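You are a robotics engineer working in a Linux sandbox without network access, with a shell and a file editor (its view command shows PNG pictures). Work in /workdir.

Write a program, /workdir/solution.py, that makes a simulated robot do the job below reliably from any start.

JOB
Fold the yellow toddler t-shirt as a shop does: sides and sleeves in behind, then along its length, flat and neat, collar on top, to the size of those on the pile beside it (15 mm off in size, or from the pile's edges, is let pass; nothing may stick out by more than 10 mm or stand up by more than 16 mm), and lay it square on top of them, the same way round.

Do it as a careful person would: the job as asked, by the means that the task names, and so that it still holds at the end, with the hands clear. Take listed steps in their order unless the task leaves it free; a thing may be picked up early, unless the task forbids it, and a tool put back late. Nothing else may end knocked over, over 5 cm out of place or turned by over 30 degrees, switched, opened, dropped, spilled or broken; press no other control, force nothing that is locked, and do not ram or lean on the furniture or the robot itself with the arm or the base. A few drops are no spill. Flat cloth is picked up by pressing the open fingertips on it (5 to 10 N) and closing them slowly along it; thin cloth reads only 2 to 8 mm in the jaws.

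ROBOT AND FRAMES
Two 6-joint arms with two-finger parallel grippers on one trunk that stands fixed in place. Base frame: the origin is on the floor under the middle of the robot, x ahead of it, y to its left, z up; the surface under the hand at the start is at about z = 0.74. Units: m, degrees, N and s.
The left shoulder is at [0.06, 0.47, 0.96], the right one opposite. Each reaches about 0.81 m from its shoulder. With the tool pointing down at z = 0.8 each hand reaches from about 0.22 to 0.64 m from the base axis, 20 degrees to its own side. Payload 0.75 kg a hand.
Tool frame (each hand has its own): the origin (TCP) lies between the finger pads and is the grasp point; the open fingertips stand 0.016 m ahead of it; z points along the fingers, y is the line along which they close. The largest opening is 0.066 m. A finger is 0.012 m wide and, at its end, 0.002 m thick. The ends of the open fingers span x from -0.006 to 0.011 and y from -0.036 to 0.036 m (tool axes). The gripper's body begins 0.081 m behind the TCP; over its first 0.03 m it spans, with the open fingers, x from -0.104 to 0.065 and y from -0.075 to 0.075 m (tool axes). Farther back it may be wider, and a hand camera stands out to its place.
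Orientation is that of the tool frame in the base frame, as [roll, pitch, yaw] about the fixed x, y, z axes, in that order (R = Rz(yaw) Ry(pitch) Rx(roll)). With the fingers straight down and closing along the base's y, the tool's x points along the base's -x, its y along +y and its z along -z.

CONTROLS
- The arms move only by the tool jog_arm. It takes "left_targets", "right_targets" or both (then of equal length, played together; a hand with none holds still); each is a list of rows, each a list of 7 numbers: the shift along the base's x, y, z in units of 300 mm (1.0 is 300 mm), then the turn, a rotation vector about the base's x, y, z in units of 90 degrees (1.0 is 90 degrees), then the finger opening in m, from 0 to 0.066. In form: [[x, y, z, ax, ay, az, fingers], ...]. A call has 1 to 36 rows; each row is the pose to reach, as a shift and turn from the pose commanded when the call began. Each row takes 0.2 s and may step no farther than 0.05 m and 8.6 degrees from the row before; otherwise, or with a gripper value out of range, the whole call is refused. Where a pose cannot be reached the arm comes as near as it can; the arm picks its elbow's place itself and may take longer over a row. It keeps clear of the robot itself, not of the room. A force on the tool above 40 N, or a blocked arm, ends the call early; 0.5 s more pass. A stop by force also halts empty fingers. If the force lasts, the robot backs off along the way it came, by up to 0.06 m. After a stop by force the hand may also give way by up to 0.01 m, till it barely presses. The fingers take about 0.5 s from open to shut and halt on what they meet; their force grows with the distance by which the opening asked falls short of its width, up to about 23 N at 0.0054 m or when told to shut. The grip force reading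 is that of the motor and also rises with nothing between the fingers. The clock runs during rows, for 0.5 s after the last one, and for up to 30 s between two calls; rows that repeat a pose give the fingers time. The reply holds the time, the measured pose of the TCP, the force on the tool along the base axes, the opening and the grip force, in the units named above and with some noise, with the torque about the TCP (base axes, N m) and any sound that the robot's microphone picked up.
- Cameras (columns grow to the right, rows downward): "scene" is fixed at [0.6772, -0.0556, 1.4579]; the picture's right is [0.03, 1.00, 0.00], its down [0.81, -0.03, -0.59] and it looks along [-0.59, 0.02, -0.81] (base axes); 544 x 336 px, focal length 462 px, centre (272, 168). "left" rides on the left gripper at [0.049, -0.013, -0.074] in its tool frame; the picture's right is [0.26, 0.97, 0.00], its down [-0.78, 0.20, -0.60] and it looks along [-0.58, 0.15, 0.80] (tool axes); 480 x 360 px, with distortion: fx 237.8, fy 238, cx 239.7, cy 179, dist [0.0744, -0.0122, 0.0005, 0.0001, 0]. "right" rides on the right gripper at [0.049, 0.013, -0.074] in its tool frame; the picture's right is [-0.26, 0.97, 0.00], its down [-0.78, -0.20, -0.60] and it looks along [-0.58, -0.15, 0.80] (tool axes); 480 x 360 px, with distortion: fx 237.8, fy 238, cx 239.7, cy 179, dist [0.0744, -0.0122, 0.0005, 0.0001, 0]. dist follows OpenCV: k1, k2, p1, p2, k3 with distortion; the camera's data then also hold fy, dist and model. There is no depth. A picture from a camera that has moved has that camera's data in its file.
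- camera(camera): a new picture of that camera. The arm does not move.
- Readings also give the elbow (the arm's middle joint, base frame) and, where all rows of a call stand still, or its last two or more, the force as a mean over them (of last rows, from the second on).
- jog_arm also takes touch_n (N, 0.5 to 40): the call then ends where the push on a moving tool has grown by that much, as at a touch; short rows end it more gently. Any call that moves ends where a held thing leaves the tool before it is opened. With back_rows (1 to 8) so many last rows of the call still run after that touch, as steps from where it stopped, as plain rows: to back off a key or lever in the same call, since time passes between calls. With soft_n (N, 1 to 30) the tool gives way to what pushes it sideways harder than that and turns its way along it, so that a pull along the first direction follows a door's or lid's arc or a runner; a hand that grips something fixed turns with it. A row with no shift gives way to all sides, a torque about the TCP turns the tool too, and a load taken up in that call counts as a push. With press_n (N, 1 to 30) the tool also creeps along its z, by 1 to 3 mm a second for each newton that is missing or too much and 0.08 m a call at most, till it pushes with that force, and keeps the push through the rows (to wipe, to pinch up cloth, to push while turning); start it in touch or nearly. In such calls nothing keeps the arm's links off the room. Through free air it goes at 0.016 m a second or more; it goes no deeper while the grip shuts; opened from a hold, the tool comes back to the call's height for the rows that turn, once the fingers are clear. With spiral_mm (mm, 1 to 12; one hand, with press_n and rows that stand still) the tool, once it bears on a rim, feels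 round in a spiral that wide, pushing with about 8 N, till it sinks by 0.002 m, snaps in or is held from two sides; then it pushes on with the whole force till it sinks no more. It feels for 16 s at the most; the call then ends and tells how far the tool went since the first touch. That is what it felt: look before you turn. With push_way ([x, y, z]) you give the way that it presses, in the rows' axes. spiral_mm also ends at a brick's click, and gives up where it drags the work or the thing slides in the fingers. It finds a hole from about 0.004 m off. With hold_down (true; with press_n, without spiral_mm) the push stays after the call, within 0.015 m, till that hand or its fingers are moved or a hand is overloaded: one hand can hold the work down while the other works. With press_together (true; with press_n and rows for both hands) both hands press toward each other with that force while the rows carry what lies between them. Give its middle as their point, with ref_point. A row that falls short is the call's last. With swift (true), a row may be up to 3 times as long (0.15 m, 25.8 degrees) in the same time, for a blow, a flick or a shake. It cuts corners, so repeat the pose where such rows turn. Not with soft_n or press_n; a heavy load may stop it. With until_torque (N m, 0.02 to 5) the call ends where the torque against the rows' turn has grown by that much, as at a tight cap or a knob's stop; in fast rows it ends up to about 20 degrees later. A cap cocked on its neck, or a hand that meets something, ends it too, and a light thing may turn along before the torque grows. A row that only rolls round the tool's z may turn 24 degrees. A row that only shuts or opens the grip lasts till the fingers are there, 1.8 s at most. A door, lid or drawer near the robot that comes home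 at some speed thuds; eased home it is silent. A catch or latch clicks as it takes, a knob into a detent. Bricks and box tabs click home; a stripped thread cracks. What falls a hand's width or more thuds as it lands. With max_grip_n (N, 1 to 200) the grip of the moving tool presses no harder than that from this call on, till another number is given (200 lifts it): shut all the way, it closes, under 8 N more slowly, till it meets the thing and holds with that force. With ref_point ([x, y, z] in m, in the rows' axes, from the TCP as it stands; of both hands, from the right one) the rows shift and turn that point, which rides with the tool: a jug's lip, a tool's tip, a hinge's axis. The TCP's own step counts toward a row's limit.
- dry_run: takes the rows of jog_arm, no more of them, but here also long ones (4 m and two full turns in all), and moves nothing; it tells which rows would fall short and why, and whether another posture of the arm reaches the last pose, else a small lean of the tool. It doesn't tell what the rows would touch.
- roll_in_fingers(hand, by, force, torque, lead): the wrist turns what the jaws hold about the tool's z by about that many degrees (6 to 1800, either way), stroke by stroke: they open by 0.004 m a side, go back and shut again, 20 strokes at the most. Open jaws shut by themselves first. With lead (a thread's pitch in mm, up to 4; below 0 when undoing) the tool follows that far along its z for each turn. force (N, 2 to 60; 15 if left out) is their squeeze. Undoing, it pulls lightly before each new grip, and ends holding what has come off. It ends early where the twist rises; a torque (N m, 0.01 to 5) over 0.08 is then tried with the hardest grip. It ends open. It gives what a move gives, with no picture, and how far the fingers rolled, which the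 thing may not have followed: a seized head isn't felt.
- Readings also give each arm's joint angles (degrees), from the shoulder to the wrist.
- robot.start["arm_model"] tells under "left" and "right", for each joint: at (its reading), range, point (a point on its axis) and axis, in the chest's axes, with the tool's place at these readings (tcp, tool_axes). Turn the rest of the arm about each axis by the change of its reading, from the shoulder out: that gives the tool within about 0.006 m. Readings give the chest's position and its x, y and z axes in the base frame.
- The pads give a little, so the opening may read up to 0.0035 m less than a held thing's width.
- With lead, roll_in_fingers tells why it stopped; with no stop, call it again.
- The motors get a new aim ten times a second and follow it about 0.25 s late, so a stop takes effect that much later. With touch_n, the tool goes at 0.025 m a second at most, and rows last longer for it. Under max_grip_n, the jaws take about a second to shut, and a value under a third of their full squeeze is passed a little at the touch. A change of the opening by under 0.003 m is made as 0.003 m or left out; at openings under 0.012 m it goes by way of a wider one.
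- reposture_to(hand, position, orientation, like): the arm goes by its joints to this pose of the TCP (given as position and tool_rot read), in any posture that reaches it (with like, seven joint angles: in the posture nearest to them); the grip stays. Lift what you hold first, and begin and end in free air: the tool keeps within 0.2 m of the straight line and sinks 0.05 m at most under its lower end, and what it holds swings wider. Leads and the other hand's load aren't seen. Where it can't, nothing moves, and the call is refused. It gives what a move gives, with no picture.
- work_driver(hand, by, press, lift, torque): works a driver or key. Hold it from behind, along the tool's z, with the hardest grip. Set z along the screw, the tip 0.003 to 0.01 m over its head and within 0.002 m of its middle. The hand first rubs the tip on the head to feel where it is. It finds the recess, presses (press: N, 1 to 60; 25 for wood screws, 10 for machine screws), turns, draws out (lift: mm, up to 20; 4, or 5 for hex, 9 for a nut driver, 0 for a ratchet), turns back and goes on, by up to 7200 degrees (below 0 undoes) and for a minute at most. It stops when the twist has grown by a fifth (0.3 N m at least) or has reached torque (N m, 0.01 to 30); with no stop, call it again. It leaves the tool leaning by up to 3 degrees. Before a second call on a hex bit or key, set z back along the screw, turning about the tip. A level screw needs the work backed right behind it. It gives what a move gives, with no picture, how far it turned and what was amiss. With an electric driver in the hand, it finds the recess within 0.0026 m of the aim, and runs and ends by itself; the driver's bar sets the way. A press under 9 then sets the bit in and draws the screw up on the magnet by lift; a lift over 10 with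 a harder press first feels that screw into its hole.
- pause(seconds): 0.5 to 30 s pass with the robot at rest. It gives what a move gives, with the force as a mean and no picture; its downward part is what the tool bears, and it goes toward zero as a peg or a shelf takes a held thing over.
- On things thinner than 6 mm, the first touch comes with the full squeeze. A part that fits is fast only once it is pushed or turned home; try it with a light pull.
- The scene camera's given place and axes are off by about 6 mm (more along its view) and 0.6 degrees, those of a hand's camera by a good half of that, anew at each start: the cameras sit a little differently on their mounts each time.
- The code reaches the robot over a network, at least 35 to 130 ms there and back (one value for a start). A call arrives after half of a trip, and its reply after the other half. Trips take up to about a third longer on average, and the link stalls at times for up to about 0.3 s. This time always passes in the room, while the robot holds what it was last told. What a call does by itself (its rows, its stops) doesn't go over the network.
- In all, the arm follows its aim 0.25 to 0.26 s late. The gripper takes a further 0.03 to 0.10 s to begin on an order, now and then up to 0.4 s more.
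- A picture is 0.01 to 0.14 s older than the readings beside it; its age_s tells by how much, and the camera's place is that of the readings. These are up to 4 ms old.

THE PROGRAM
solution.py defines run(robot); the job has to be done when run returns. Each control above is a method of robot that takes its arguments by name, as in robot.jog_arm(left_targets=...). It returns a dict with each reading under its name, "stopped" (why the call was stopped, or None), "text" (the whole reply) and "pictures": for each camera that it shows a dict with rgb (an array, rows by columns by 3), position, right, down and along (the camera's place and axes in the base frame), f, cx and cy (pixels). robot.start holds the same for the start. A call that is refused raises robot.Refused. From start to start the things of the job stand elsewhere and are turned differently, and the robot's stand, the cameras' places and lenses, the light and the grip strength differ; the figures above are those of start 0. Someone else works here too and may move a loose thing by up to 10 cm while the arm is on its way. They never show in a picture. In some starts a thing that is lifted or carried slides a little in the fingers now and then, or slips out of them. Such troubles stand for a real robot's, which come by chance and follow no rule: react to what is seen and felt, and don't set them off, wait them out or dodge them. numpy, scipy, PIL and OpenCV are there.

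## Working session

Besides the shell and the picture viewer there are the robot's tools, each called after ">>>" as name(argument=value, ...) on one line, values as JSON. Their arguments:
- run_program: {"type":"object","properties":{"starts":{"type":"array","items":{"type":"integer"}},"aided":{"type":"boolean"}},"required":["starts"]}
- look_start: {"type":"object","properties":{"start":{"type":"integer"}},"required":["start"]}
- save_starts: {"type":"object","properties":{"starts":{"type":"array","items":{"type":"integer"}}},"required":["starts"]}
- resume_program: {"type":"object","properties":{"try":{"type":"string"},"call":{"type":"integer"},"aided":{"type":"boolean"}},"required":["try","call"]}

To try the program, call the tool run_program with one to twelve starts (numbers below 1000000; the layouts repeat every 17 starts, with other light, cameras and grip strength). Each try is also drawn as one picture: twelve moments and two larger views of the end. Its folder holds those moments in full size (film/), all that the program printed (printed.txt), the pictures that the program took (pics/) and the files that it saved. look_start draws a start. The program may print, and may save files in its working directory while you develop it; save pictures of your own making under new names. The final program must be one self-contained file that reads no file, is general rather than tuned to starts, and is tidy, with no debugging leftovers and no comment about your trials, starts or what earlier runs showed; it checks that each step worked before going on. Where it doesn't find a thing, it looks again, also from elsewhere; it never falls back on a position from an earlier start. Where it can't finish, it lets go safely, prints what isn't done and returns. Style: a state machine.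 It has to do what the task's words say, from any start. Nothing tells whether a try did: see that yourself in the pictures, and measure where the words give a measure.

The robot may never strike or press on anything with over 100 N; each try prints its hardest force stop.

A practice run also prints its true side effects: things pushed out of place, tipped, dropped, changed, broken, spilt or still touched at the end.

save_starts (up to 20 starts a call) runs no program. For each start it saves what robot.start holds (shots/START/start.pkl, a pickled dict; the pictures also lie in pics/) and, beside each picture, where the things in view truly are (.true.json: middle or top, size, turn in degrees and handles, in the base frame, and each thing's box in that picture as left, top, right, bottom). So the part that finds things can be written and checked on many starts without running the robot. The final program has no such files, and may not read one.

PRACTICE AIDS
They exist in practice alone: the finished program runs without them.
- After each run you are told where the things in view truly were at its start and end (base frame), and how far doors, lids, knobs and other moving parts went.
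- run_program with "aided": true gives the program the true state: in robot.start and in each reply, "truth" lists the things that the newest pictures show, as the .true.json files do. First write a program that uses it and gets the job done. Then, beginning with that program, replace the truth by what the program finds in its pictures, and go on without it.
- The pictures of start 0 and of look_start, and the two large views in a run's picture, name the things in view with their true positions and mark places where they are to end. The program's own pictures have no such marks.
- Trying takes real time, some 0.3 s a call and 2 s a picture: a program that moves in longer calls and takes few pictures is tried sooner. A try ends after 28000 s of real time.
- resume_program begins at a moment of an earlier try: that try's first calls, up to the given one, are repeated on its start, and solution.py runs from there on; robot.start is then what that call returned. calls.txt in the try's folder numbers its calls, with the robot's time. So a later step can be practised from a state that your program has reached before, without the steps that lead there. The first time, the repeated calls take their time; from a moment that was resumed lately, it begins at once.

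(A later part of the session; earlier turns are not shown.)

```bash
cd /workdir/dev/final; cat a_motion.py; cat build.sh; cat d_dev.py e_variants.py
```

```text
"""Fold a flat t-shirt as a shop does and lay it on the pile beside it.

The shirt lies face down. It is drawn to where both arms reach it, its sides and sleeves are folded in and
its hem is laid over the collar. The pack is then slid next to the pile, turned over onto it, which brings
the collar on top, and patted flat. Units are metres and, unless a name says otherwise, degrees.
"""
import copy
import math
from collections import Counter, namedtuple

import cv2
import numpy as np
import scipy.ndimage as ndi
from scipy.spatial.transform import Rotation

UP = np.array([0.0, 0.0, 1.0])
TABLE = 0.74
OPEN = 0.066
TIP = 0.016            # from the TCP to the fingertips
WRIST = 0.200 + TIP    # from the wrist to the fingertips
REACH = 0.591          # from the shoulder to the wrist
STAND = 0.17           # x of the front of the robot's own stand
PAD_GIVE = 0.00008     # per N of grip

# Where the fingertips are, how the tool is turned, its opening, and its downward push and level pull in N.
Pose = namedtuple("Pose", "tip rot grip push pull", defaults=(OPEN, 0.0, 0 * UP))


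# ---------------------------------------------------------------- geometry

def unit(vector):
    return np.asarray(vector, float) / np.linalg.norm(vector)


def rotation(vector):
    return cv2.Rodrigues(np.asarray(vector, float))[0]


def rotation_vector(matrix):
    return Rotation.from_matrix(matrix).as_rotvec()


def about(axis, degrees):
    return rotation(np.multiply(axis, math.radians(degrees)))


def plane(radians):
    return rotation(UP * radians)[:2, :2]


def level_grid(xs, ys, z):
    return np.stack(np.broadcast_arrays(xs[:, None], ys[None], z), -1)


def attitude(yaw, lean=0.0):
    """The tool pointing down with its camera looking along yaw, leant ahead by the given angle."""
    return about(UP, yaw) @ about([0, 1, 0], -lean) @ np.diag([-1.0, 1.0, -1.0])


def tilt(rot, toward, degrees):
    """Swing the fingers toward a level direction."""
    return about(np.cross(toward, UP), degrees) @ rot


def blend(a, b, share):
    mixed = Pose(*(x + (y - x) * share for x, y in zip(a, b)))
    return mixed._replace(rot=rotation(rotation_vector(b.rot @ a.rot.T) * share) @ a.rot)


class Frame:
    """Level axes: u runs along the yaw, v to its left (side 1) or right (side -1), z upward."""

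    def __init__(self, origin, yaw, side=1, z=TABLE):
        self.o, self.yaw, self.side = np.array([origin[0], origin[1], z]), yaw, side
        self.axes = about(UP, yaw) * [1, side, 1]
        self.U, self.V = self.axes[:, 0], self.axes[:, 1]
        self.pose = [origin[0], origin[1], math.radians(yaw)]

    @classmethod
    def fitted(cls, fit, side=1, z=TABLE):
        return cls(fit[:2], math.degrees(math.remainder(fit[2], math.tau)), side, z)

    def at(self, u, v, z=0.0):
        return self.o + self.axes @ [u, v, z]

    def local(self, points):
        return (points[..., :2] - self.o[:2]) @ self.axes[:2, :2]

    def place(self, polygon):
        return polygon @ plane(self.pose[2]).T + self.o[:2]

    def moved(self, u, v, turn=0.0):
        return Frame(self.at(u, v), self.yaw + self.side * turn, self.side, self.o[2])

    def grid(self, us, vs, z):
        return level_grid(us, vs, z) @ self.axes.T + self.o

    def rear(self, size):
        """The least x of a rectangle about the origin."""
        return self.o[0] - abs(self.axes[0, :2]) @ size / 2

    def facing(self, side):
        return Frame(self.o, self.yaw, side, self.o[2])


# ---------------------------------------------------------------- arms

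class Arm:
    """Kinematics of one arm, with its calibration and what its soft joints lose on the way to a pose."""
    JOINTS = [0, 1, 3, 4, 5, 6]
    SAG = np.radians([0, 0.14, 0.14, 0.6, 0.6, 0])               # per N m of weight
    FRICTION = np.radians([0.24, 0.63, 0.46, 0.12, 0.06, 0.31])
    GIVE = 1 / np.array([200, 250, 200, 65, 65, 16])             # rad per N m

    def __init__(self, name, start):
        self.name, self.side = name, 1 if name == "left" else -1
        model, chest = start["arm_model"][name], np.array(start["chest position"])
        self.q0 = np.radians(model["at"])[self.JOINTS]
        self.limits = np.radians(model["range"])[self.JOINTS]
        self.points = np.array(model["point"])[self.JOINTS] + chest
        self.axes = np.array([unit(axis) for axis in np.array(model["axis"])[self.JOINTS]])
        self.tcp0 = np.array(model["tcp"]) + chest
        self.rot0 = Rotation.from_matrix(np.array(model["tool_axes"]).T).as_matrix()
        self.shoulder = self.points[1]
        self.offsets, self.mount = np.zeros(6), np.zeros(6)
        self.take(start)
        self.resync(OPEN)
        place, axes = camera_pose(start["pictures"][name])
        self.camera = (self.read_rot.T @ (place - self.read_tcp), self.read_rot.T @ axes)

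    def take(self, reply):
        self.q = np.radians(reply[self.name + "_joint angles"])[self.JOINTS]
        self.read_tcp = np.array(reply[self.name + "_position"], float)
        self.read_rot = Rotation.from_euler("xyz", reply[self.name + "_tool_rot"], degrees=True).as_matrix()
        self.opening, self.force = reply[self.name + "_opening"], np.array(reply[self.name + "_ft_force"])
        self.thickness = self.opening + PAD_GIVE * reply[self.name + "_finger_force"]

    def resync(self, grip):
        """Go on from where the arm stands."""
        self.stick, self.bias, self.q_goal = np.zeros(6), np.zeros(6), self.q.copy()
        self.sent = self.command(Pose(*self.where(), grip))

    def forward(self, q):
        """The TCP, the tool's rotation, the Jacobian and the torques of the arm's weight."""
        rot, shift, points, axes = np.eye(3), np.zeros(3), [], []
        for point, axis, angle in zip(self.points, self.axes, q - self.q0):
            points.append(rot @ point + shift)
            axes.append(rot @ axis)
            turn = rotation(axis * angle)
            rot, shift = rot @ turn, shift + rot @ (point - turn @ point)
        points, axes, tcp, rot = np.array(points), np.array(axes), rot @ self.tcp0 + shift, rot @ self.rot0
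        torques = np.zeros(6)
        for middle, weight, n in (((points[1] + points[2]) / 2, 7.8, 2), ((points[2] + points[4]) / 2, 8.8, 4),
                                  (points[4] + 0.09 * rot[:, 2], 7.8, 6)):
            lever = middle - points[:n]
            torques[:n] += weight * (lever[:, 0] * axes[:n, 1] - lever[:, 1] * axes[:n, 0])
        return tcp, rot, np.vstack([np.cross(axes, tcp - points).T, axes.T]), torques

    def inverse(self, tcp, rot, q):
        """Joint angles near q for a pose of the TCP, and by how much they miss it."""
        weights = np.array([1, 1, 1, 0.2, 0.2, 0.2])
        for _ in range(40):
            at, turned, jacobian, _ = self.forward(q)
            miss = weights * np.r_[tcp - at, cv2.Rodrigues(rot @ turned.T)[0].ravel()]
            if np.linalg.norm(miss) < 1e-4:
                break
            jacobian = jacobian * weights[:, None]
            step = jacobian.T @ np.linalg.solve(jacobian @ jacobian.T + 2e-5 * np.eye(6), miss)
            q = np.clip(q + step * 0.3 / max(0.3, np.abs(step).max()), *self.limits.T)
        return q, np.linalg.norm(miss)

    def where(self):
        """The calibrated place of the fingertips and rotation of the tool."""
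        (tcp0, rot0), (tcp1, rot1) = self.forward(self.q)[:2], self.forward(self.q + self.offsets)[:2]
        rot = rot1 @ rot0.T @ self.read_rot
        return self.read_tcp + tcp1 - tcp0 + TIP * rot[:, 2], rot

    def error(self):
        tip, rot = self.where()
        return np.r_[self.goal.tip - tip, rotation_vector(self.goal.rot @ rot.T)]

    def learn(self, share):
        """Take a share of the present error out of the commands to come."""
        error = self.error()
        self.bias += share * np.r_[error[:3] - np.cross(error[3:], TIP * self.goal.rot[:, 2]), error[3:]]

    def command(self, pose):
        """What to ask of the TCP so that the arm comes to rest at the pose."""
        last = self.q_goal + self.offsets
        q, self.miss = self.inverse(pose.tip - TIP * pose.rot[:, 2], pose.rot, last)
        if self.miss > 0.002: LOG(f"   IK miss {self.name} {self.miss:.4f} {np.degrees(q).round(0)}")  # DEV
        if self.miss > 0.002 and np.abs(q - last).max() > 0.6:
            q = last
        jacobian, torques = self.forward(q)[2:]
        q = q - self.offsets
        self.stick = np.clip(self.stick + 2 * (q - self.q_goal), -self.FRICTION, self.FRICTION)
        self.q_goal, self.goal = q, pose
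        load = (pose.pull - pose.push * UP) @ jacobian[:3]
        tcp, rot = self.forward(q - self.SAG * torques + self.stick + self.GIVE * load)[:2]
        return tcp + self.bias[:3], rotation(self.bias[3:]) @ rot

    def rows(self, path, longest=1.0):
        """The rows of one call along a path, no step longer than that many times the robot's limit."""
        (tcp0, rot0), rows = self.sent, []
        for pose in path:
            tcp, rot = self.command(pose)
            shift, turn = tcp - self.sent[0], rotation_vector(rot @ self.sent[1].T)
            share = 1 / max(1, np.linalg.norm(shift) / 0.049 / longest, np.linalg.norm(turn) / 0.148 / longest)
            tcp, rot = self.sent = self.sent[0] + share * shift, rotation(share * turn) @ self.sent[1]
            row = np.r_[(tcp - tcp0) / 0.3, rotation_vector(rot @ rot0.T) / (math.pi / 2), np.clip(pose.grip, 0, OPEN)]
            rows.append(row.tolist())
        return rows

    def within_reach(self, tip, rot, axis=None):
        """Lean the tool outward (about an axis, if given) till the wrist is in reach."""
        out = np.cross(tip - self.shoulder, UP)
        axis = unit(out) if axis is None else axis * np.sign(axis @ out)
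        for lean in np.arange(0, 60, 0.5):
            leant = about(axis, lean) @ rot
            if np.linalg.norm(tip - WRIST * leant[:, 2] - self.shoulder) <= REACH:
                break
        return leant

    def shifted(self, shift, **changes):
        return self.goal._replace(tip=self.goal.tip + shift, **changes)


class Rig:
    """Both arms and the cameras."""

    def __init__(self, robot):
        self.robot = robot
        self.arms = [Arm(name, robot.start) for name in ("left", "right")]
        self.scene = View(robot.start["pictures"]["scene"])

    def other(self, arm):
        return self.arms[arm is self.arms[0]]

    def play(self, paths, learn=0.0):
        """Run a path of poses for each given arm. False if the robot stopped or fell short."""
        count = max(len(path) for path in paths.values())
        size = math.ceil(count / math.ceil(count / 36))
        for k in range(0, count, size):
            reply = self.robot.jog_arm(**{arm.name + "_targets": arm.rows(path[k:k + size]) for arm, path in paths.items()})
            for arm in self.arms:
                arm.take(reply)
            dev_jog(self, paths, reply)  # DEV
            if reply["stopped"] or "out of reach" in reply["text"]:
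                for arm in paths:
                    arm.resync(arm.goal.grip)
                return False
        for arm in paths:
            arm.learn(learn)
        return True

    def go(self, *stages, step=0.045, turn=8.0, rows=1, hold=0, learn=0.0):
        """Move the arms together in straight lines through stages, each a pose for every arm that moves."""
        paths = {arm: [arm.goal] for arm in stages[0]}
        for stage in stages:
            starts, count = {arm: path[-1] for arm, path in paths.items()}, rows
            for arm, goal in stage.items():
                angle = np.degrees(np.linalg.norm(rotation_vector(goal.rot @ starts[arm].rot.T)))
                count = max(count, math.ceil(np.linalg.norm(goal.tip - starts[arm].tip) / step), math.ceil(angle / turn))
            for arm, goal in stage.items():
                paths[arm] += [blend(starts[arm], goal, (k + 1) / count) for k in range(count)]
        paths = {arm: [pose._replace(rot=arm.within_reach(pose.tip, pose.rot)) for pose in path[1:] + path[-1:] * hold]
                 for arm, path in paths.items()}
        return self.play(paths, learn)

    def hover(self, *stages):
        """Come to rest right at the last stage, ready for close work."""
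        return self.go(*stages, hold=1, learn=1) or self.go(stages[-1], hold=1, learn=1)

    def steer(self, arm):
        """Make up for what friction has held the hand back in a level move."""
        bias = arm.bias.copy()
        for _ in range(2):
            error = arm.error() * [1, 1, 0, 0, 0, 1]
            if np.linalg.norm(error[:2]) < 0.0025 and abs(error[5]) < math.radians(1.2):
                break
            arm.bias += error
            self.go({arm: arm.goal}, rows=2)
        arm.bias = bias

    def can_reach(self, arm, poses):
        ghost = copy.copy(arm)
        for pose in poses:
            ghost.command(pose)
            if ghost.miss > 0.002 or ghost.q_goal[4] < math.radians(12):
                return False
        reply = self.robot.dry_run(**{arm.name + "_targets": copy.copy(arm).rows(poses, longest=math.inf)})
        dev_dry(reply)  # DEV
        return "every row is in reach" in reply["text"]

    def see(self, arm=None):
        """A picture from an arm's camera, or from the scene camera."""
        name = arm.name if arm else "scene"
        reply = self.robot.camera(camera=name)
        dev_pic(arm, name, reply)  # DEV
        return View(reply["pictures"][name], arm, np.zeros(6) if arm else self.scene.nudge)

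    def look(self, poses):
        if not self.go(poses):
            self.go(poses)
        return [self.see(arm) for arm in poses]


#!/bin/bash
# build.sh dev|final
cd /workdir/dev/final
if [ "$1" = final ]; then cat a_motion.py b_vision.py c_job.py | grep -v '# DEV$' > /workdir/solution.py
else cat a_motion.py b_vision.py c_job.py d_dev.py e_variants.py > /workdir/solution.py; fi
python3 -m py_compile /workdir/solution.py && wc -l /workdir/solution.py


# ================================================================ development only
import os, re, sys, pickle
DEV = dict(n=0, rec=[], seen={})
def LOG(x):
    with open("log.txt", "a") as f: f.write(x + "\n")
def mm(x): return np.round(1000 * np.asarray(x, float)).astype(int).tolist()
def dev_tag():
    f, names = sys._getframe(2), []
    while f:
        if isinstance(f.f_locals.get("self"), (Job, Rig)) and f.f_code.co_name not in ("run", "play", "go", "see", "look", "look_down", "look_over", "take_hold", "take_side") and "<" not in f.f_code.co_name: names.append(f.f_code.co_name)
        f = f.f_back
    return ".".join(names[::-1])
def dev_jog(rig, paths, L):
    DEV["n"] += 1; tag = dev_tag()
    LOG(f"[{DEV['n']} {tag}] t={L['clock']} " + " | ".join(l[:200] for l in L["text"].split("\n") if "row" in l or "sound" in l or "heard" in l))
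    for a in paths:
        e = a.error(); h = a.name
        LOG(f"    {h[0]} tip={np.round(a.where()[0],4).tolist()} err={np.round(-1000*e[:3],1).tolist()} rerr={np.round(-np.degrees(e[3:]),1).tolist()} F={L[h+'_ft_force']} o={a.opening} g={L[h+'_finger_force']} q={np.degrees(a.q).round().astype(int).tolist()}")
def dev_dry(r): DEV["n"] += 1; LOG("    DRY " + r["text"][:200])
def dev_pic(arm, name, r):
    DEV["n"] += 1; t = r.get("truth") or []; t = t["things"] if isinstance(t, dict) else t
    for x in t: DEV["seen"][x["name"].split()[1] if "folded" in x["name"] else x["name"].split()[0]] = x
    DEV["rec"].append(dict(pic=r["pictures"][name], n=DEV["n"], cam=name, tag=dev_tag(), q=arm.q if arm else None, opening=arm.opening if arm else None, truth=dict(DEV["seen"])))
def dev_loc(T, F):
    loc = lambda q: mm((np.array(q) - F.o) @ F.axes)
    return f"top {mm(T['top_z'] - F.o[2])} c {loc(T['centre'])} box {[loc(q) for q in T['corners']]} neck {loc(T['neck'])} own {[loc(q) for q in T['own_corners']]}"
def dev_fit(job, text):
    T = DEV["seen"].get("yellow"); F = job.shirt
    LOG(f"    FIT {text} at {F.o[:2].round(3)} {F.yaw:.1f} " + (dev_loc(T, F) if T else ""))
def dev_true_pile():
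    B = DEV["seen"].get("blue"); return B and Frame(B["centre"], B["yaw"] + 90, 1, 0.78)
def dev_pile(job, tag, fit, good):
    T = dev_true_pile()
    LOG(f"    PILE {tag} size {mm(fit[3:])} {len(good)} " + (f"err {mm(T.local(job.pile.o))} {job.pile.yaw - T.yaw:.1f} true {T.o[:2]} {T.yaw}" if T else ""))
def dev_pack(job, guess, fit, good, edges):
    T = DEV["seen"].get("yellow")
    LOG(f"    PACK {mm(guess.local(job.pack.o))} {job.pack.yaw - guess.yaw:.1f} size {mm(fit[3:])} {len(good)}/{len(edges)} " + (dev_loc(T, job.pack) if T else ""))
def dev_slid(job, u, v, turn):
    T, P = DEV["seen"].get("yellow"), dev_true_pile()
    LOG(f"    SLID {mm([u, v])} {turn:.1f} " + (dev_loc(T, Frame(P.at(0, 0.19), P.yaw)) if T and P else ""))
def dev_result(job, text):
    T, P = DEV["seen"].get("yellow"), dev_true_pile()
    LOG(f"    RESULT {text}" + (f"\n    TRUE {dev_loc(T, P)} pile {P.o[:2]} {P.yaw} mine {mm(P.local(job.pile.o))}" if T and P else ""))
def dev_resume(robot, n):
    import glob
    class Proxy:
        start = pickle.load(open(f"/workdir/shots/{n}/start.pkl", "rb"))
        def __getattr__(self, k): return getattr(robot, k)
    job = Exp(Proxy()); src = sorted(d for d in glob.glob(f"/workdir/runs/*_start{n}") if os.path.exists(d + "/rec.pkl"))[0]
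    R = pickle.load(open(src + "/rec.pkl", "rb")); t = open(src + "/log.txt").read()
    for a in job.arms:
        a.offsets, a.mount = R["arms"][a.name]["offsets"], R["arms"][a.name]["mount"]; a.take(robot.start); a.resync(OPEN)
    job.hands.scene.nudge = R["nudge"]
    job.pile = Frame.fitted(R["pile"], 1, 0.78); job.size = np.array(eval(re.search(r"PILE near size (\[.*?\])", t)[1])) / 1000 + ROUNDING
    job.pack = job.beside_pile(); job.tries["slide the shirt to the pile"] = 3; DEV["state"] = "check_slide"; job.pat = lambda: None
    return job
def run(robot):
    m = re.search(r"start(\d+)", os.getcwd()); n = int(m.group(1)) if m else 0
    variant = VARIANTS[(n // 17) % len(VARIANTS)]; globals().update(variant); LOG(str(variant))
    job = Exp(robot) if 'arm_model' in robot.start and robot.start['clock'] < 1 else dev_resume(robot, n)
    try: job.run()
    finally:
        LOG(f"UNDONE {job.undone}")
        pickle.dump(dict(rec=DEV["rec"], arms={a.name: dict(a.__dict__, goal=None) for a in job.arms}, nudge=job.hands.scene.nudge, pile=job.pile and job.pile.pose), open("rec.pkl", "wb"))


Exp = Job
VARIANTS = [dict()]
```

```bash
cd /workdir/dev/final; cat b_vision.py
```

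```text
# ---------------------------------------------------------------- pictures

def camera_pose(picture):
    axes = np.array([picture["right"], picture["down"], picture["along"]]).T
    return np.array(picture["position"], float), Rotation.from_matrix(axes).as_matrix()


def patches(mask, least):
    """The mask without its specks."""
    labels, count = ndi.label(ndi.binary_opening(mask))
    keep = np.bincount(labels.ravel(), minlength=count + 1) >= least
    keep[0] = False
    return keep[labels]


def blur(image, sigma):
    return cv2.GaussianBlur(image.astype(np.float32), (0, 0), sigma)


class View:
    """One picture, its colour masks and the pose of its camera."""

    def __init__(self, picture, arm=None, nudge=np.zeros(6)):
        self.arm, self.nudge, self.given = arm, nudge, camera_pose(picture)
        self.K = np.array([[picture["f"], 0, picture["cx"]], [0, picture.get("fy", picture["f"]), picture["cy"]], [0, 0, 1.0]])
        self.dist = np.array(picture.get("dist", np.zeros(5)), float)
        if arm:
            self.q, self.opening = arm.q.copy(), arm.opening
            tcp, tool, jacobian, _ = arm.forward(arm.q)
            self.chain = np.zeros((6, 12))    # how the camera moves with the arm's calibration
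            self.chain[:3, :6] = jacobian[:3] + np.cross(jacobian[3:].T, self.given[0] - tcp).T
            self.chain[3:, :6] = jacobian[3:]
            self.chain[:3, 6:9] = self.chain[3:, 9:] = tool
        self.place()

        rgb = blur(picture["rgb"], 0.7)
        top, low = rgb.max(2), rgb.min(2)
        pale = (low > 0.62 * top) & (top > 0.6 * np.percentile(top, 97))
        white = np.median(rgb[pale], 0) if pale.sum() > 500 else np.full(3, np.percentile(top, 97) * 0.9)
        glare = (rgb[..., 0] > 245) & (rgb[..., 1] - rgb[..., 2] > 25)
        self.rgb = rgb = rgb / white
        r, g, b = rgb.transpose(2, 0, 1)
        hue = (g - b > 0.22 * r) & (1.65 * g - b > 0.78 * r) & (g < r)
        self.yellow = patches(hue & (r > 0.45), 200)
        self.yellowish = patches(hue & (r > 0.2) | glare & (g - b > 0.08), 200)    # also in deep shade and in glare
        self.blue = patches((b > 1.3 * r) & (b > 1.05 * g) & (b > 0.2), 200)
        self.dark = (rgb.max(2) < 0.55) & ~self.blue & ~self.yellow
        self.table = (rgb.min(2) > 0.5) & (rgb.min(2) > 0.75 * rgb.max(2))
        black = ndi.binary_opening(self.dark & (g < 0.36) & (g < 1.12 * r + 0.02), iterations=3)
        self.hand = ndi.binary_dilation(patches(black, 3000), iterations=2)

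    def place(self):
        """Update the camera's pose from the arm's calibration."""
        c, rot = self.given
        if self.arm:
            tcp0, rot0 = self.arm.forward(self.q)[:2]
            tcp1, rot1 = self.arm.forward(self.q + self.arm.offsets)[:2]
            c = tcp1 + rot1 @ (rot0.T @ (c - tcp0) + self.arm.mount[:3])
            rot = rot1 @ rotation(self.arm.mount[3:]) @ rot0.T @ rot
        self.c, self.rot = c + self.nudge[:3], rotation(self.nudge[3:]) @ rot

    def rays(self, pixels):
        if not len(pixels):
            return np.zeros((0, 3))
        flat = cv2.undistortPointsIter(pixels.reshape(-1, 1, 2).astype(float), self.K, self.dist, None, None, (3, 20, 1e-8))
        return np.c_[flat.reshape(-1, 2), np.ones(len(pixels))]

    def hit(self, rays, z):
        rays = rays @ self.rot.T
        return self.c + rays * ((z - self.c[2]) / np.minimum(rays[:, 2], -1e-3))[:, None]

    def project(self, points):
        """Pixels of points given in the camera's axes."""
        flat = points[..., :2] / np.maximum(points[..., 2:], 1e-3)
        r2 = np.minimum((flat * flat).sum(-1, keepdims=True), 4)
        return flat * (1 + self.dist[0] * r2 + self.dist[1] * r2 * r2) * self.K[[0, 1], [0, 1]] + self.K[:2, 2]

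    def sample(self, image, grid):
        """What an image of this view holds at a grid of points in the room."""
        pixels = self.project((grid - self.c) @ self.rot).astype(np.float32)
        return cv2.remap(image.astype(np.float32), pixels[..., 0], pixels[..., 1], cv2.INTER_LINEAR)

    def yellow_share(self, frame, us, vs):
        """How much of a patch of the table, given by its spans in a frame, shows yellow."""
        return self.sample(self.yellow, frame.grid(np.linspace(*us, 21), np.linspace(*vs, 5), 0.003)).mean()

    def border(self, mask, tone, ground):
        """Rays through the border of a mask where the ground lies beyond it, and rays a pixel farther along it."""
        contours = cv2.findContours(mask.astype(np.uint8), cv2.RETR_EXTERNAL, cv2.CHAIN_APPROX_NONE)[0]
        if not contours:
            return np.zeros((2, 0, 3))
        at = np.concatenate([contour[::2, 0] for contour in contours])
        gy, gx = np.gradient(blur(mask, 2))
        out = -np.c_[gx[at[:, 1], at[:, 0]], gy[at[:, 1], at[:, 0]]]
        out /= np.linalg.norm(out, axis=1)[:, None] + 1e-9
        line = (at[:, None] + np.arange(-4, 5.1, 0.5)[None, :, None] * out[:, None]).astype(np.float32)
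        profile = cv2.remap(tone, line[..., 0], line[..., 1], cv2.INTER_LINEAR)
        inner, outer = profile[:, :3].mean(1)[:, None], profile[:, -3:].mean(1)[:, None]
        shift = 0.5 * np.clip((profile - outer) / np.maximum(inner - outer, 1e-3), 0, 1).sum(1) - 4.25
        good = cv2.remap(ground.astype(np.uint8), line[:, -4:, 0], line[:, -4:, 1], cv2.INTER_NEAREST).all(1)
        good &= (line.min(1) > 1).all(1) & (line.max(1) < np.array(mask.shape[::-1]) - 2).all(1)
        edge, along = (at + shift[:, None] * out)[good], out[good, ::-1] * [-1, 1]
        return np.array([self.rays(edge), self.rays(edge + along)])

    def yellow_border(self, on_pile=False):
        mask, ground = (self.yellowish, ~(self.hand | self.yellowish)) if on_pile else (self.yellow, self.table)
        return self.border(mask, self.rgb[..., 1] - self.rgb[..., 2], ground)

    def blue_border(self):
        r, g, b = self.rgb.transpose(2, 0, 1)
        return self.border(self.blue, b - (r + g) / 2, ~(self.hand | self.yellow | self.blue) & (r < 1.4 * b))

    def edges(self, border, z, radius):
        """Rows of x, y and the outward normal along a border that is rounded about the height z."""
        points, ahead = self.hit(border[0], z), self.hit(border[1], z)
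        normal = (ahead - points)[:, 1::-1] * [-1, 1]
        normal /= np.linalg.norm(normal, axis=1)[:, None] + 1e-12
        slant = ((points - self.c)[:, :2] * normal).sum(1) / (self.c[2] - z)
        rows = np.c_[points[:, :2] - normal * radius * (np.hypot(1, slant) - 1)[:, None], normal]
        return rows[np.linalg.norm(points - self.c, axis=1) < 3 * (self.c[2] - z)]

    def fingertips(self):
        """Pairs of a fingertip's corner and the ray on which it shows, both in the tool frame."""
        found, (c, rot) = [], self.arm.camera
        for side in (-1, 1):
            corner = np.array([0.0076, side * (self.opening / 2 + 0.0011), 0.0181])
            at, behind = self.project((np.array([corner, corner + [0, side * 0.002, -0.004]]) - c) @ rot)
            origin = at.astype(int) - [38, 48]
            patch = self.rgb[origin[1]:origin[1] + 76, origin[0]:origin[0] + 76].max(2)
            dark = patch < 0.55 * np.percentile(patch, 70)
            blobs, count = ndi.label(ndi.binary_opening(dark))
            if count == 1 and 0.02 < dark.mean() < 0.45:
                pixels = np.argwhere(dark & ndi.binary_dilation(blobs > 0, iterations=3))[:, ::-1]
                ahead = pixels @ unit(at - behind)
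                end = origin + pixels[ahead > ahead.max() - 1.5].mean(0)
                found.append((corner, unit(rot @ self.rays(end[None])[0])))
        return found

    def seams(self, grid):
        """How much darker than its surroundings the yellow cloth is at these points."""
        cloth = cv2.erode(self.yellow.astype(np.float32), np.ones((3, 3)))
        red = self.rgb[..., 0] * cloth
        around = blur(red, 4) / (blur(cloth, 4) + 1e-6)
        return self.sample(np.clip(cloth - red / (around + 1e-6), -0.06, 0.06), grid)


def yellow_edges(views, cloth):
    return np.concatenate([view.edges(view.yellow_border(), TABLE + cloth.height, cloth.radius) for view in views])


def blue_edges(views, top):
    return np.concatenate([view.edges(view.blue_border(), top - 0.009, 0.008) for view in views])


def near(edges, point, radius):
    return edges[np.linalg.norm(edges[:, :2] - point[:2], axis=1) < radius]


def largest_patch(views, colour, z):
    """Middle and area of the largest patch of a colour, seen as lying at the height z."""
    grid = level_grid(np.arange(0.0, 1.0, 0.005), np.arange(-0.9, 0.9, 0.005), z)
    votes = sum(view.sample(np.where(getattr(view, colour), 1.0, np.where(view.dark, 0.0, -0.9)), grid)
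                * (np.linalg.norm(grid - view.c, axis=-1) < 2.5 * (view.c[2] - z)) for view in views)
    labels, count = ndi.label(votes > 0)
    if not count:
        return np.zeros(2), 0.0
    patch = labels == 1 + np.bincount(labels.ravel())[1:].argmax()
    return grid[patch].mean(0)[:2], patch.sum() * 0.005 ** 2


def relief(views, frame):
    """Heights over a frame, from where the views' textures agree. Returns u, v and the height as grids."""
    steps = np.arange(-0.12, 0.12, 0.004 / 3)
    ground, textures = frame.grid(steps, steps, 0.0), []
    for view in views:
        tone = np.log(view.rgb.mean(2) + 0.04)
        detail = blur(tone, 0.6) - blur(tone, 3)
        textures.append((view, detail / np.sqrt(blur(detail ** 2, 3) + 1e-5), ~ndi.binary_dilation(view.hand, iterations=4)))
    heights, scores = np.arange(-0.009, 0.066, 0.0015), []
    for z in heights:
        free = np.array([view.sample(mask, ground + z * UP) > 0.99 for view, _, mask in textures])
        tones = np.array([view.sample(detail, ground + z * UP) for view, detail, _ in textures]) * free
        pairs = free.sum(0) * (free.sum(0) - 1)
        scores.append(blur(tones.sum(0) ** 2 - (tones ** 2).sum(0), 4) / (blur(pairs, 4) + 1))
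    scores = ndi.gaussian_filter1d(np.array(scores), 1, axis=0)
    return *np.meshgrid(steps, steps, indexing="ij"), np.where(scores.max(0) > 0.15, heights[scores.argmax(0)], np.nan)


def find_collar(views, frame, z):
    """Where the neck's seams show near the frame's far end: how clearly, and the neck's u and v."""
    cell, half = 0.001, 75
    us, vs = np.arange(-0.06, 0.2, cell), np.arange(-0.14, 0.14, cell)
    grid = frame.grid(us, vs, z)
    dark = sum(view.seams(grid) for view in views) / np.maximum(sum(view.sample(~view.hand, grid) for view in views), 1)
    front, back = np.linspace(-0.055, 0.055, 50), np.linspace(-0.036, 0.036, 20)
    seams = [np.c_[-0.059 + 11.5 * front ** 2 + 500 * front ** 4, front], np.c_[-0.016 + 2.5 * back ** 2, back]]
    found = []
    for turn in range(-15, 16, 3):
        stamp = np.zeros((2 * half + 1,) * 2, np.float32)
        lines = [np.round((seam @ plane(math.radians(turn)).T / cell + half)[:, ::-1] * 8).astype(np.int32) for seam in seams]
        cv2.polylines(stamp, lines, False, 1, 1, shift=3)
        _, score, _, (j, i) = cv2.minMaxLoc(cv2.matchTemplate(dark, blur(stamp / stamp.sum(), 1.5), cv2.TM_CCORR))
        found.append((score, us[i + half], vs[j + half]))
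    return max(found)


def extents(views, pile, half):
    """How far the shirt on the pile reaches from the pile's middle: to either side (v > 0 first) in its
    fold's half and its collar's half, and with its fold on either side. Unseen edges count as flush."""
    edges = near(np.concatenate([view.edges(view.yellow_border(True), pile.o[2] + 0.012, 0.009) for view in views]), pile.o, 0.18)
    (u, v), (out_u, out_v) = (pile.local(edges) - [0, 0.002]).T, (edges[:, 2:] @ pile.axes[:2, :2]).T

    def edge(where, values, share, flush):
        return np.quantile(values[where], share) if where.sum() > 3 else flush

    sides = np.array([[edge((sign * out_v > 0.7) & (sign * v > 0.05) & (abs(u - middle) < 0.03), sign * v, 0.5, half[1])
                       for middle in (-0.05, 0.05)] for sign in (1, -1)])
    # The print runs over the middle of the fold, so only its corners are yellow.
    fold = [edge((out_u < -0.7) & (u < -0.05) & (sign * v > side - 0.03), -u, 0.8, half[0]) for sign, side in zip((1, -1), sides[:, 0])]
    return sides, np.array(fold)


def ledge(view, pile, sign):
    """How far the shirt's lower half shows beside its upper half on one side (the sign of v), told by the crease between."""
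    cell = 0.0005
    us, vs = np.arange(0.005, 0.06, 0.001), np.arange(0.055, 0.13, cell)
    grid = pile.grid(us, sign * vs, 0.012)
    cloth = view.sample(ndi.binary_closing(view.yellowish, iterations=2), grid) > 0.5
    tone = np.log(view.sample(view.rgb[..., :2].sum(2), grid) + 0.05)
    dark = np.minimum(ndi.grey_closing(tone, (1, 15)) - tone, 0.15) * ndi.binary_erosion(cloth, np.ones((1, 15)))
    rim, found = cloth.sum(1), [(0.045, 0.0)]
    for slope in np.arange(-0.3, 0.31, 0.03):
        lines = np.arange(len(vs)) + np.round(slope * (us - us.mean()) / cell).astype(int)[:, None]
        widths = np.quantile(rim[:, None] - lines, 0.7, axis=0) * cell
        scores = np.take_along_axis(dark, np.clip(lines, 0, len(vs) - 1), 1).mean(0) * (widths < 0.028)
        found.append((scores.max(), widths[scores.argmax()]))
    return max(found)[1]


# ---------------------------------------------------------------- outlines

# Half outline of a flat toddler t-shirt: along it from the hem, and across from its middle.
PATTERN = np.array([[0, 0], [0, 150.3], [233, 150.4], [217, 188], [298.5, 239.4], [311, 225.7], [350, 155.4], [389.4, 61.8],
                    [400.5, 50.3], [389.3, 27.7], [385.7, 0]]) / 1000
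LENGTH, NECK, HEM_CORNER, CUFF = PATTERN[8, 0], PATTERN[10, 0], PATTERN[1, 1], PATTERN[4, 1]
# Half outlines, in shares of length and width, of a folded shirt: on the pile, and face down as it is made.
FOLDED = np.array([[-0.5, 0], [-0.487, 0.29], [-0.455, 0.445], [-0.395, 0.48], [0.335, 0.5], [0.4, 0.43], [0.447, 0.315],
                   [0.5, 0.265], [0.47, 0.15], [0.46, 0]])
PACKED = np.array([[-0.5, 0], [-0.5, 0.44], [-0.46, 0.5], [0.41, 0.5], [0.43, 0.45], [0.45, 0.33], [0.5, 0.28],
                   [0.455, 0.15], [0.44, 0]])
FOLDED_SIZE = (0.195, 0.176)    # roughly; the pile is measured


def joined(left, right):
    return np.vstack([left, right[-2:0:-1] * [1, -1]])


def half_outline(hem=None, top=None):
    """One side of the shirt: flat, or folded in along a line at these distances from the middle."""
    if hem is None:
        return PATTERN
    shoulder = np.interp(top, PATTERN[7:5:-1, 1], PATTERN[7:5:-1, 0])
    return np.vstack([[[0, 0], [0, hem], [shoulder, top]], PATTERN[7:]])


def strip_outline(left_hem, left_top, right_hem, right_top, short):
    """The shirt with both sides in, less a length at its lower end."""
    polygon = joined(half_outline(left_hem, left_top), half_outline(right_hem, right_top))
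    polygon[polygon[:, 0] == 0, 0] = short
    return polygon


def pack_outline(length, width):
    return joined(PACKED, PACKED) * [length, width]


def pile_outline(length, width):
    return joined(FOLDED, FOLDED) * [length, width]


def off_outline(points, polygon):
    """Signed distance of points from a polygon (outside > 0) and the outward normals there."""
    sides = np.roll(polygon, -1, 0) - polygon
    gaps = points[:, None] - polygon
    gaps = gaps - np.clip((gaps * sides).sum(-1) / (sides * sides).sum(-1), 0, 1)[..., None] * sides
    lengths = np.linalg.norm(gaps, axis=-1)
    point, side = np.arange(len(points)), lengths.argmin(1)
    normal = (sides[:, ::-1] * [-1, 1] / np.linalg.norm(sides, axis=1)[:, None])[side]
    return lengths[point, side] * np.sign((gaps[point, side] * normal).sum(1)), normal


def match(edges, polygon, pose):
    """How far each edge point lies outside the polygon at that pose, and whether it faces the same way."""
    turn = plane(pose[2])
    miss, normal = off_outline((edges[:, :2] - pose[:2]) @ turn, polygon)
    return miss, (normal * (edges[:, 2:] @ turn)).sum(1) > 0.7


def fit_outline(edges, shape, guess, slack, search=0.0):
    """Fit x, y, yaw (radians) and the sizes of shape(*sizes) to edge points, after a search of shifts
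    up to the given one. Returns them with the edge points that agree."""
    guess, slack = np.array(guess, float), np.array(slack, float)
    fit = guess.copy()
    if len(edges) < 10:
        return fit, edges[:0]
    if search:
        few = edges[::1 + len(edges) // 80]
        steps = np.arange(-round(search / 0.008), round(search / 0.008) + 1) * 0.008
        shifts = np.stack(np.meshgrid(steps, steps, [0], [0]), -1).reshape(-1, 4)
        miss, same = match((few - shifts[:, None]).reshape(-1, 4), shape(*fit[3:]), fit)
        score = (same * np.exp(-(miss / 0.007) ** 2)).reshape(len(shifts), -1).mean(1)
        fit[:2] += shifts[np.argmax(score - 0.05 * (shifts ** 2).sum(1) / search ** 2), :2]
    for width in (0.015, 0.012, 0.008, 0.006, 0.004, 0.004, 0.003):
        miss, same = match(edges, shape(*fit[3:]), fit)
        changes = [match(edges, shape(*other[3:]), other)[0] - miss for other in fit + 1e-5 * np.eye(len(fit))]
        slopes = np.clip(np.array(changes).T / 1e-5, -2, 2)
        weight = same * (1 + (miss / width) ** 2) ** -2 / (0.004 ** 2 + width ** 2)
        fit -= np.linalg.solve(slopes.T @ (slopes * weight[:, None]) + np.diag(slack ** -2),
                               slopes.T @ (miss * weight) + (fit - guess) / slack ** 2)
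    miss, same = match(edges, shape(*fit[3:]), fit)
    return fit, edges[same & (abs(miss) < 0.004)]


def fit_pile(edges, middle):
    """Fit a folded shirt that may be turned any way."""
    edges = near(edges, middle, 0.18)
    yaw = np.angle(((edges[:, 2] + 1j * edges[:, 3]) ** 4).sum()) / 4
    fits = [fit_outline(edges, pile_outline, [*middle, yaw + k * math.pi / 2, *FOLDED_SIZE], [0.05, 0.05, 0.2, 0.01, 0.01])
            for k in (0, 1, -1, 2)]
    scores = [np.exp(-(match(good, pile_outline(*fit[3:]), fit)[0] / 0.002) ** 2).sum() for fit, good in fits]
    LOG(f"    turns {np.round(scores)}")  # DEV
    return fits[np.argmax(scores)]


def rough_pose(views, polygon, yaws):
    """The pose (x, y, yaw in radians) at which a shirt's outline best covers the yellow, and how well it does."""
    cell, half, middle = 0.01, 32, np.array([LENGTH / 2, 0])
    xs, ys = np.arange(-0.1, 1.1, cell), np.arange(-0.8, 0.8, cell)
    votes = sum(view.sample(np.where(view.yellow, 1.0, np.where(view.dark, 0.0, -1.0)), level_grid(xs, ys, TABLE)) for view in views)
    votes, found = np.clip(votes, -1.5, 1.5).astype(np.float32), []
    for yaw in np.radians(yaws):
        stamp, shape = np.zeros((2 * half + 1,) * 2, np.float32), (polygon - middle) @ plane(yaw).T
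        cv2.fillPoly(stamp, [np.round((shape[:, ::-1] / cell + half) * 8).astype(np.int32)], 1, shift=3)
        _, score, _, (j, i) = cv2.minMaxLoc(cv2.matchTemplate(votes, stamp / stamp.sum(), cv2.TM_CCORR))
        found.append((score, [*([xs[i + half], ys[j + half]] - plane(yaw) @ middle), yaw]))
    score, pose = max(found)
    return pose, score


ARM_SPREAD = np.r_[np.radians([1.0, 0.6, 0.6, 3.0, 1.5, 2.0]), [0.003] * 3, np.radians([0.3] * 3)]
HAND_SPREAD = np.r_[[0.001] * 3, np.radians([0.15] * 3)]
SCENE_SPREAD = np.r_[[0.008] * 3, np.radians([0.7] * 3)]


def calibrate(sightings, arms):
    """Fit the flat shirt's pose in each sighting (views and a rough pose) together with the errors of the arms'
    joints and of the cameras. Returns the last pose and the share of its border points that agree."""
    polygon, poses = joined(PATTERN, PATTERN), np.array([pose for _, pose in sightings], float)
    views = [(k, view, view.yellow_border()[0, ::2]) for k, (group, _) in enumerate(sightings) for view in group]
    tips = [(view.arm, *tip) for _, view, _ in views if view.arm and view.opening > 0.02 for tip in view.fingertips()]
    first_arm, first_view = poses.size, poses.size + 12 * len(arms)
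    spread = np.concatenate([np.ones(first_arm)] + [ARM_SPREAD] * len(arms)
                            + [HAND_SPREAD if view.arm else SCENE_SPREAD for _, view, _ in views])
    for width in (0.03, 0.03, 0.02, 0.015, 0.01, 0.007, 0.005, 0.003, 0.002, 0.002, 0.002, 0.002):
        now = np.concatenate([np.zeros(first_arm)] + [np.r_[arm.offsets, arm.mount] for arm in arms]
                             + [view.nudge for _, view, _ in views])
        normal_matrix, pull, last_misses = np.diag(spread ** -2), -now / spread ** 2, []
        for n, (k, view, rays) in enumerate(views):
            view.place()
            points, turn = view.hit(rays, TABLE + 0.003), plane(poses[k, 2])
            lever, sight = points[:, :2] - poses[k, :2], points - view.c
            miss, out = off_outline(lever @ turn, polygon)
            out = out @ turn.T
            shift = np.c_[out, -(out * sight[:, :2]).sum(1) / sight[:, 2]]
            twist = np.c_[shift, np.cross(sight, shift)]
            slopes = np.zeros((len(points), len(spread)))
            slopes[:, 3 * k:3 * k + 3] = np.c_[-out, out[:, 0] * lever[:, 1] - out[:, 1] * lever[:, 0]]
            slopes[:, first_view + 6 * n:][:, :6] = twist
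            if view.arm:
                slopes[:, first_arm + 12 * arms.index(view.arm):][:, :12] = twist @ view.chain
            noise = 0.0015 + np.linalg.norm(sight, axis=1) * np.linalg.norm(shift, axis=1) / view.K[0, 0]
            weight = (noise ** 2 + width ** 2) ** -1 * (1 + (miss / (1.5 * width)) ** 2) ** -2
            normal_matrix += slopes.T @ (slopes * weight[:, None])
            pull -= slopes.T @ (miss * weight)
            if k == len(poses) - 1:
                last_misses += abs(miss[abs(miss) < 0.1]).tolist()
        for arm, corner, ray in tips:
            ray, sight = rotation(arm.mount[3:]) @ ray, corner - arm.camera[0] - arm.mount[:3]
            across = np.eye(3) - np.outer(ray, ray)
            miss, slopes = across @ sight, np.c_[across, np.cross(np.eye(3), sight).T]
            weight = 0.001 ** -2 * (1 + miss @ miss / (0.7 * width) ** 2) ** -2
            k = first_arm + 12 * arms.index(arm) + 6
            normal_matrix[k:k + 6, k:k + 6] += weight * slopes.T @ slopes
            pull[k:k + 6] += weight * slopes.T @ miss
        step = np.linalg.solve(normal_matrix, pull)
        poses += step[:first_arm].reshape(-1, 3)
        for arm, change in zip(arms, step[first_arm:first_view].reshape(-1, 12)):
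            arm.offsets, arm.mount = arm.offsets + change[:6], arm.mount + change[6:]
        for (_, view, _), change in zip(views, step[first_view:].reshape(-1, 6)):
            view.nudge = view.nudge + change
    return poses[-1], sum(miss < 0.004 for miss in last_misses) / max(len(last_misses), 1)
```

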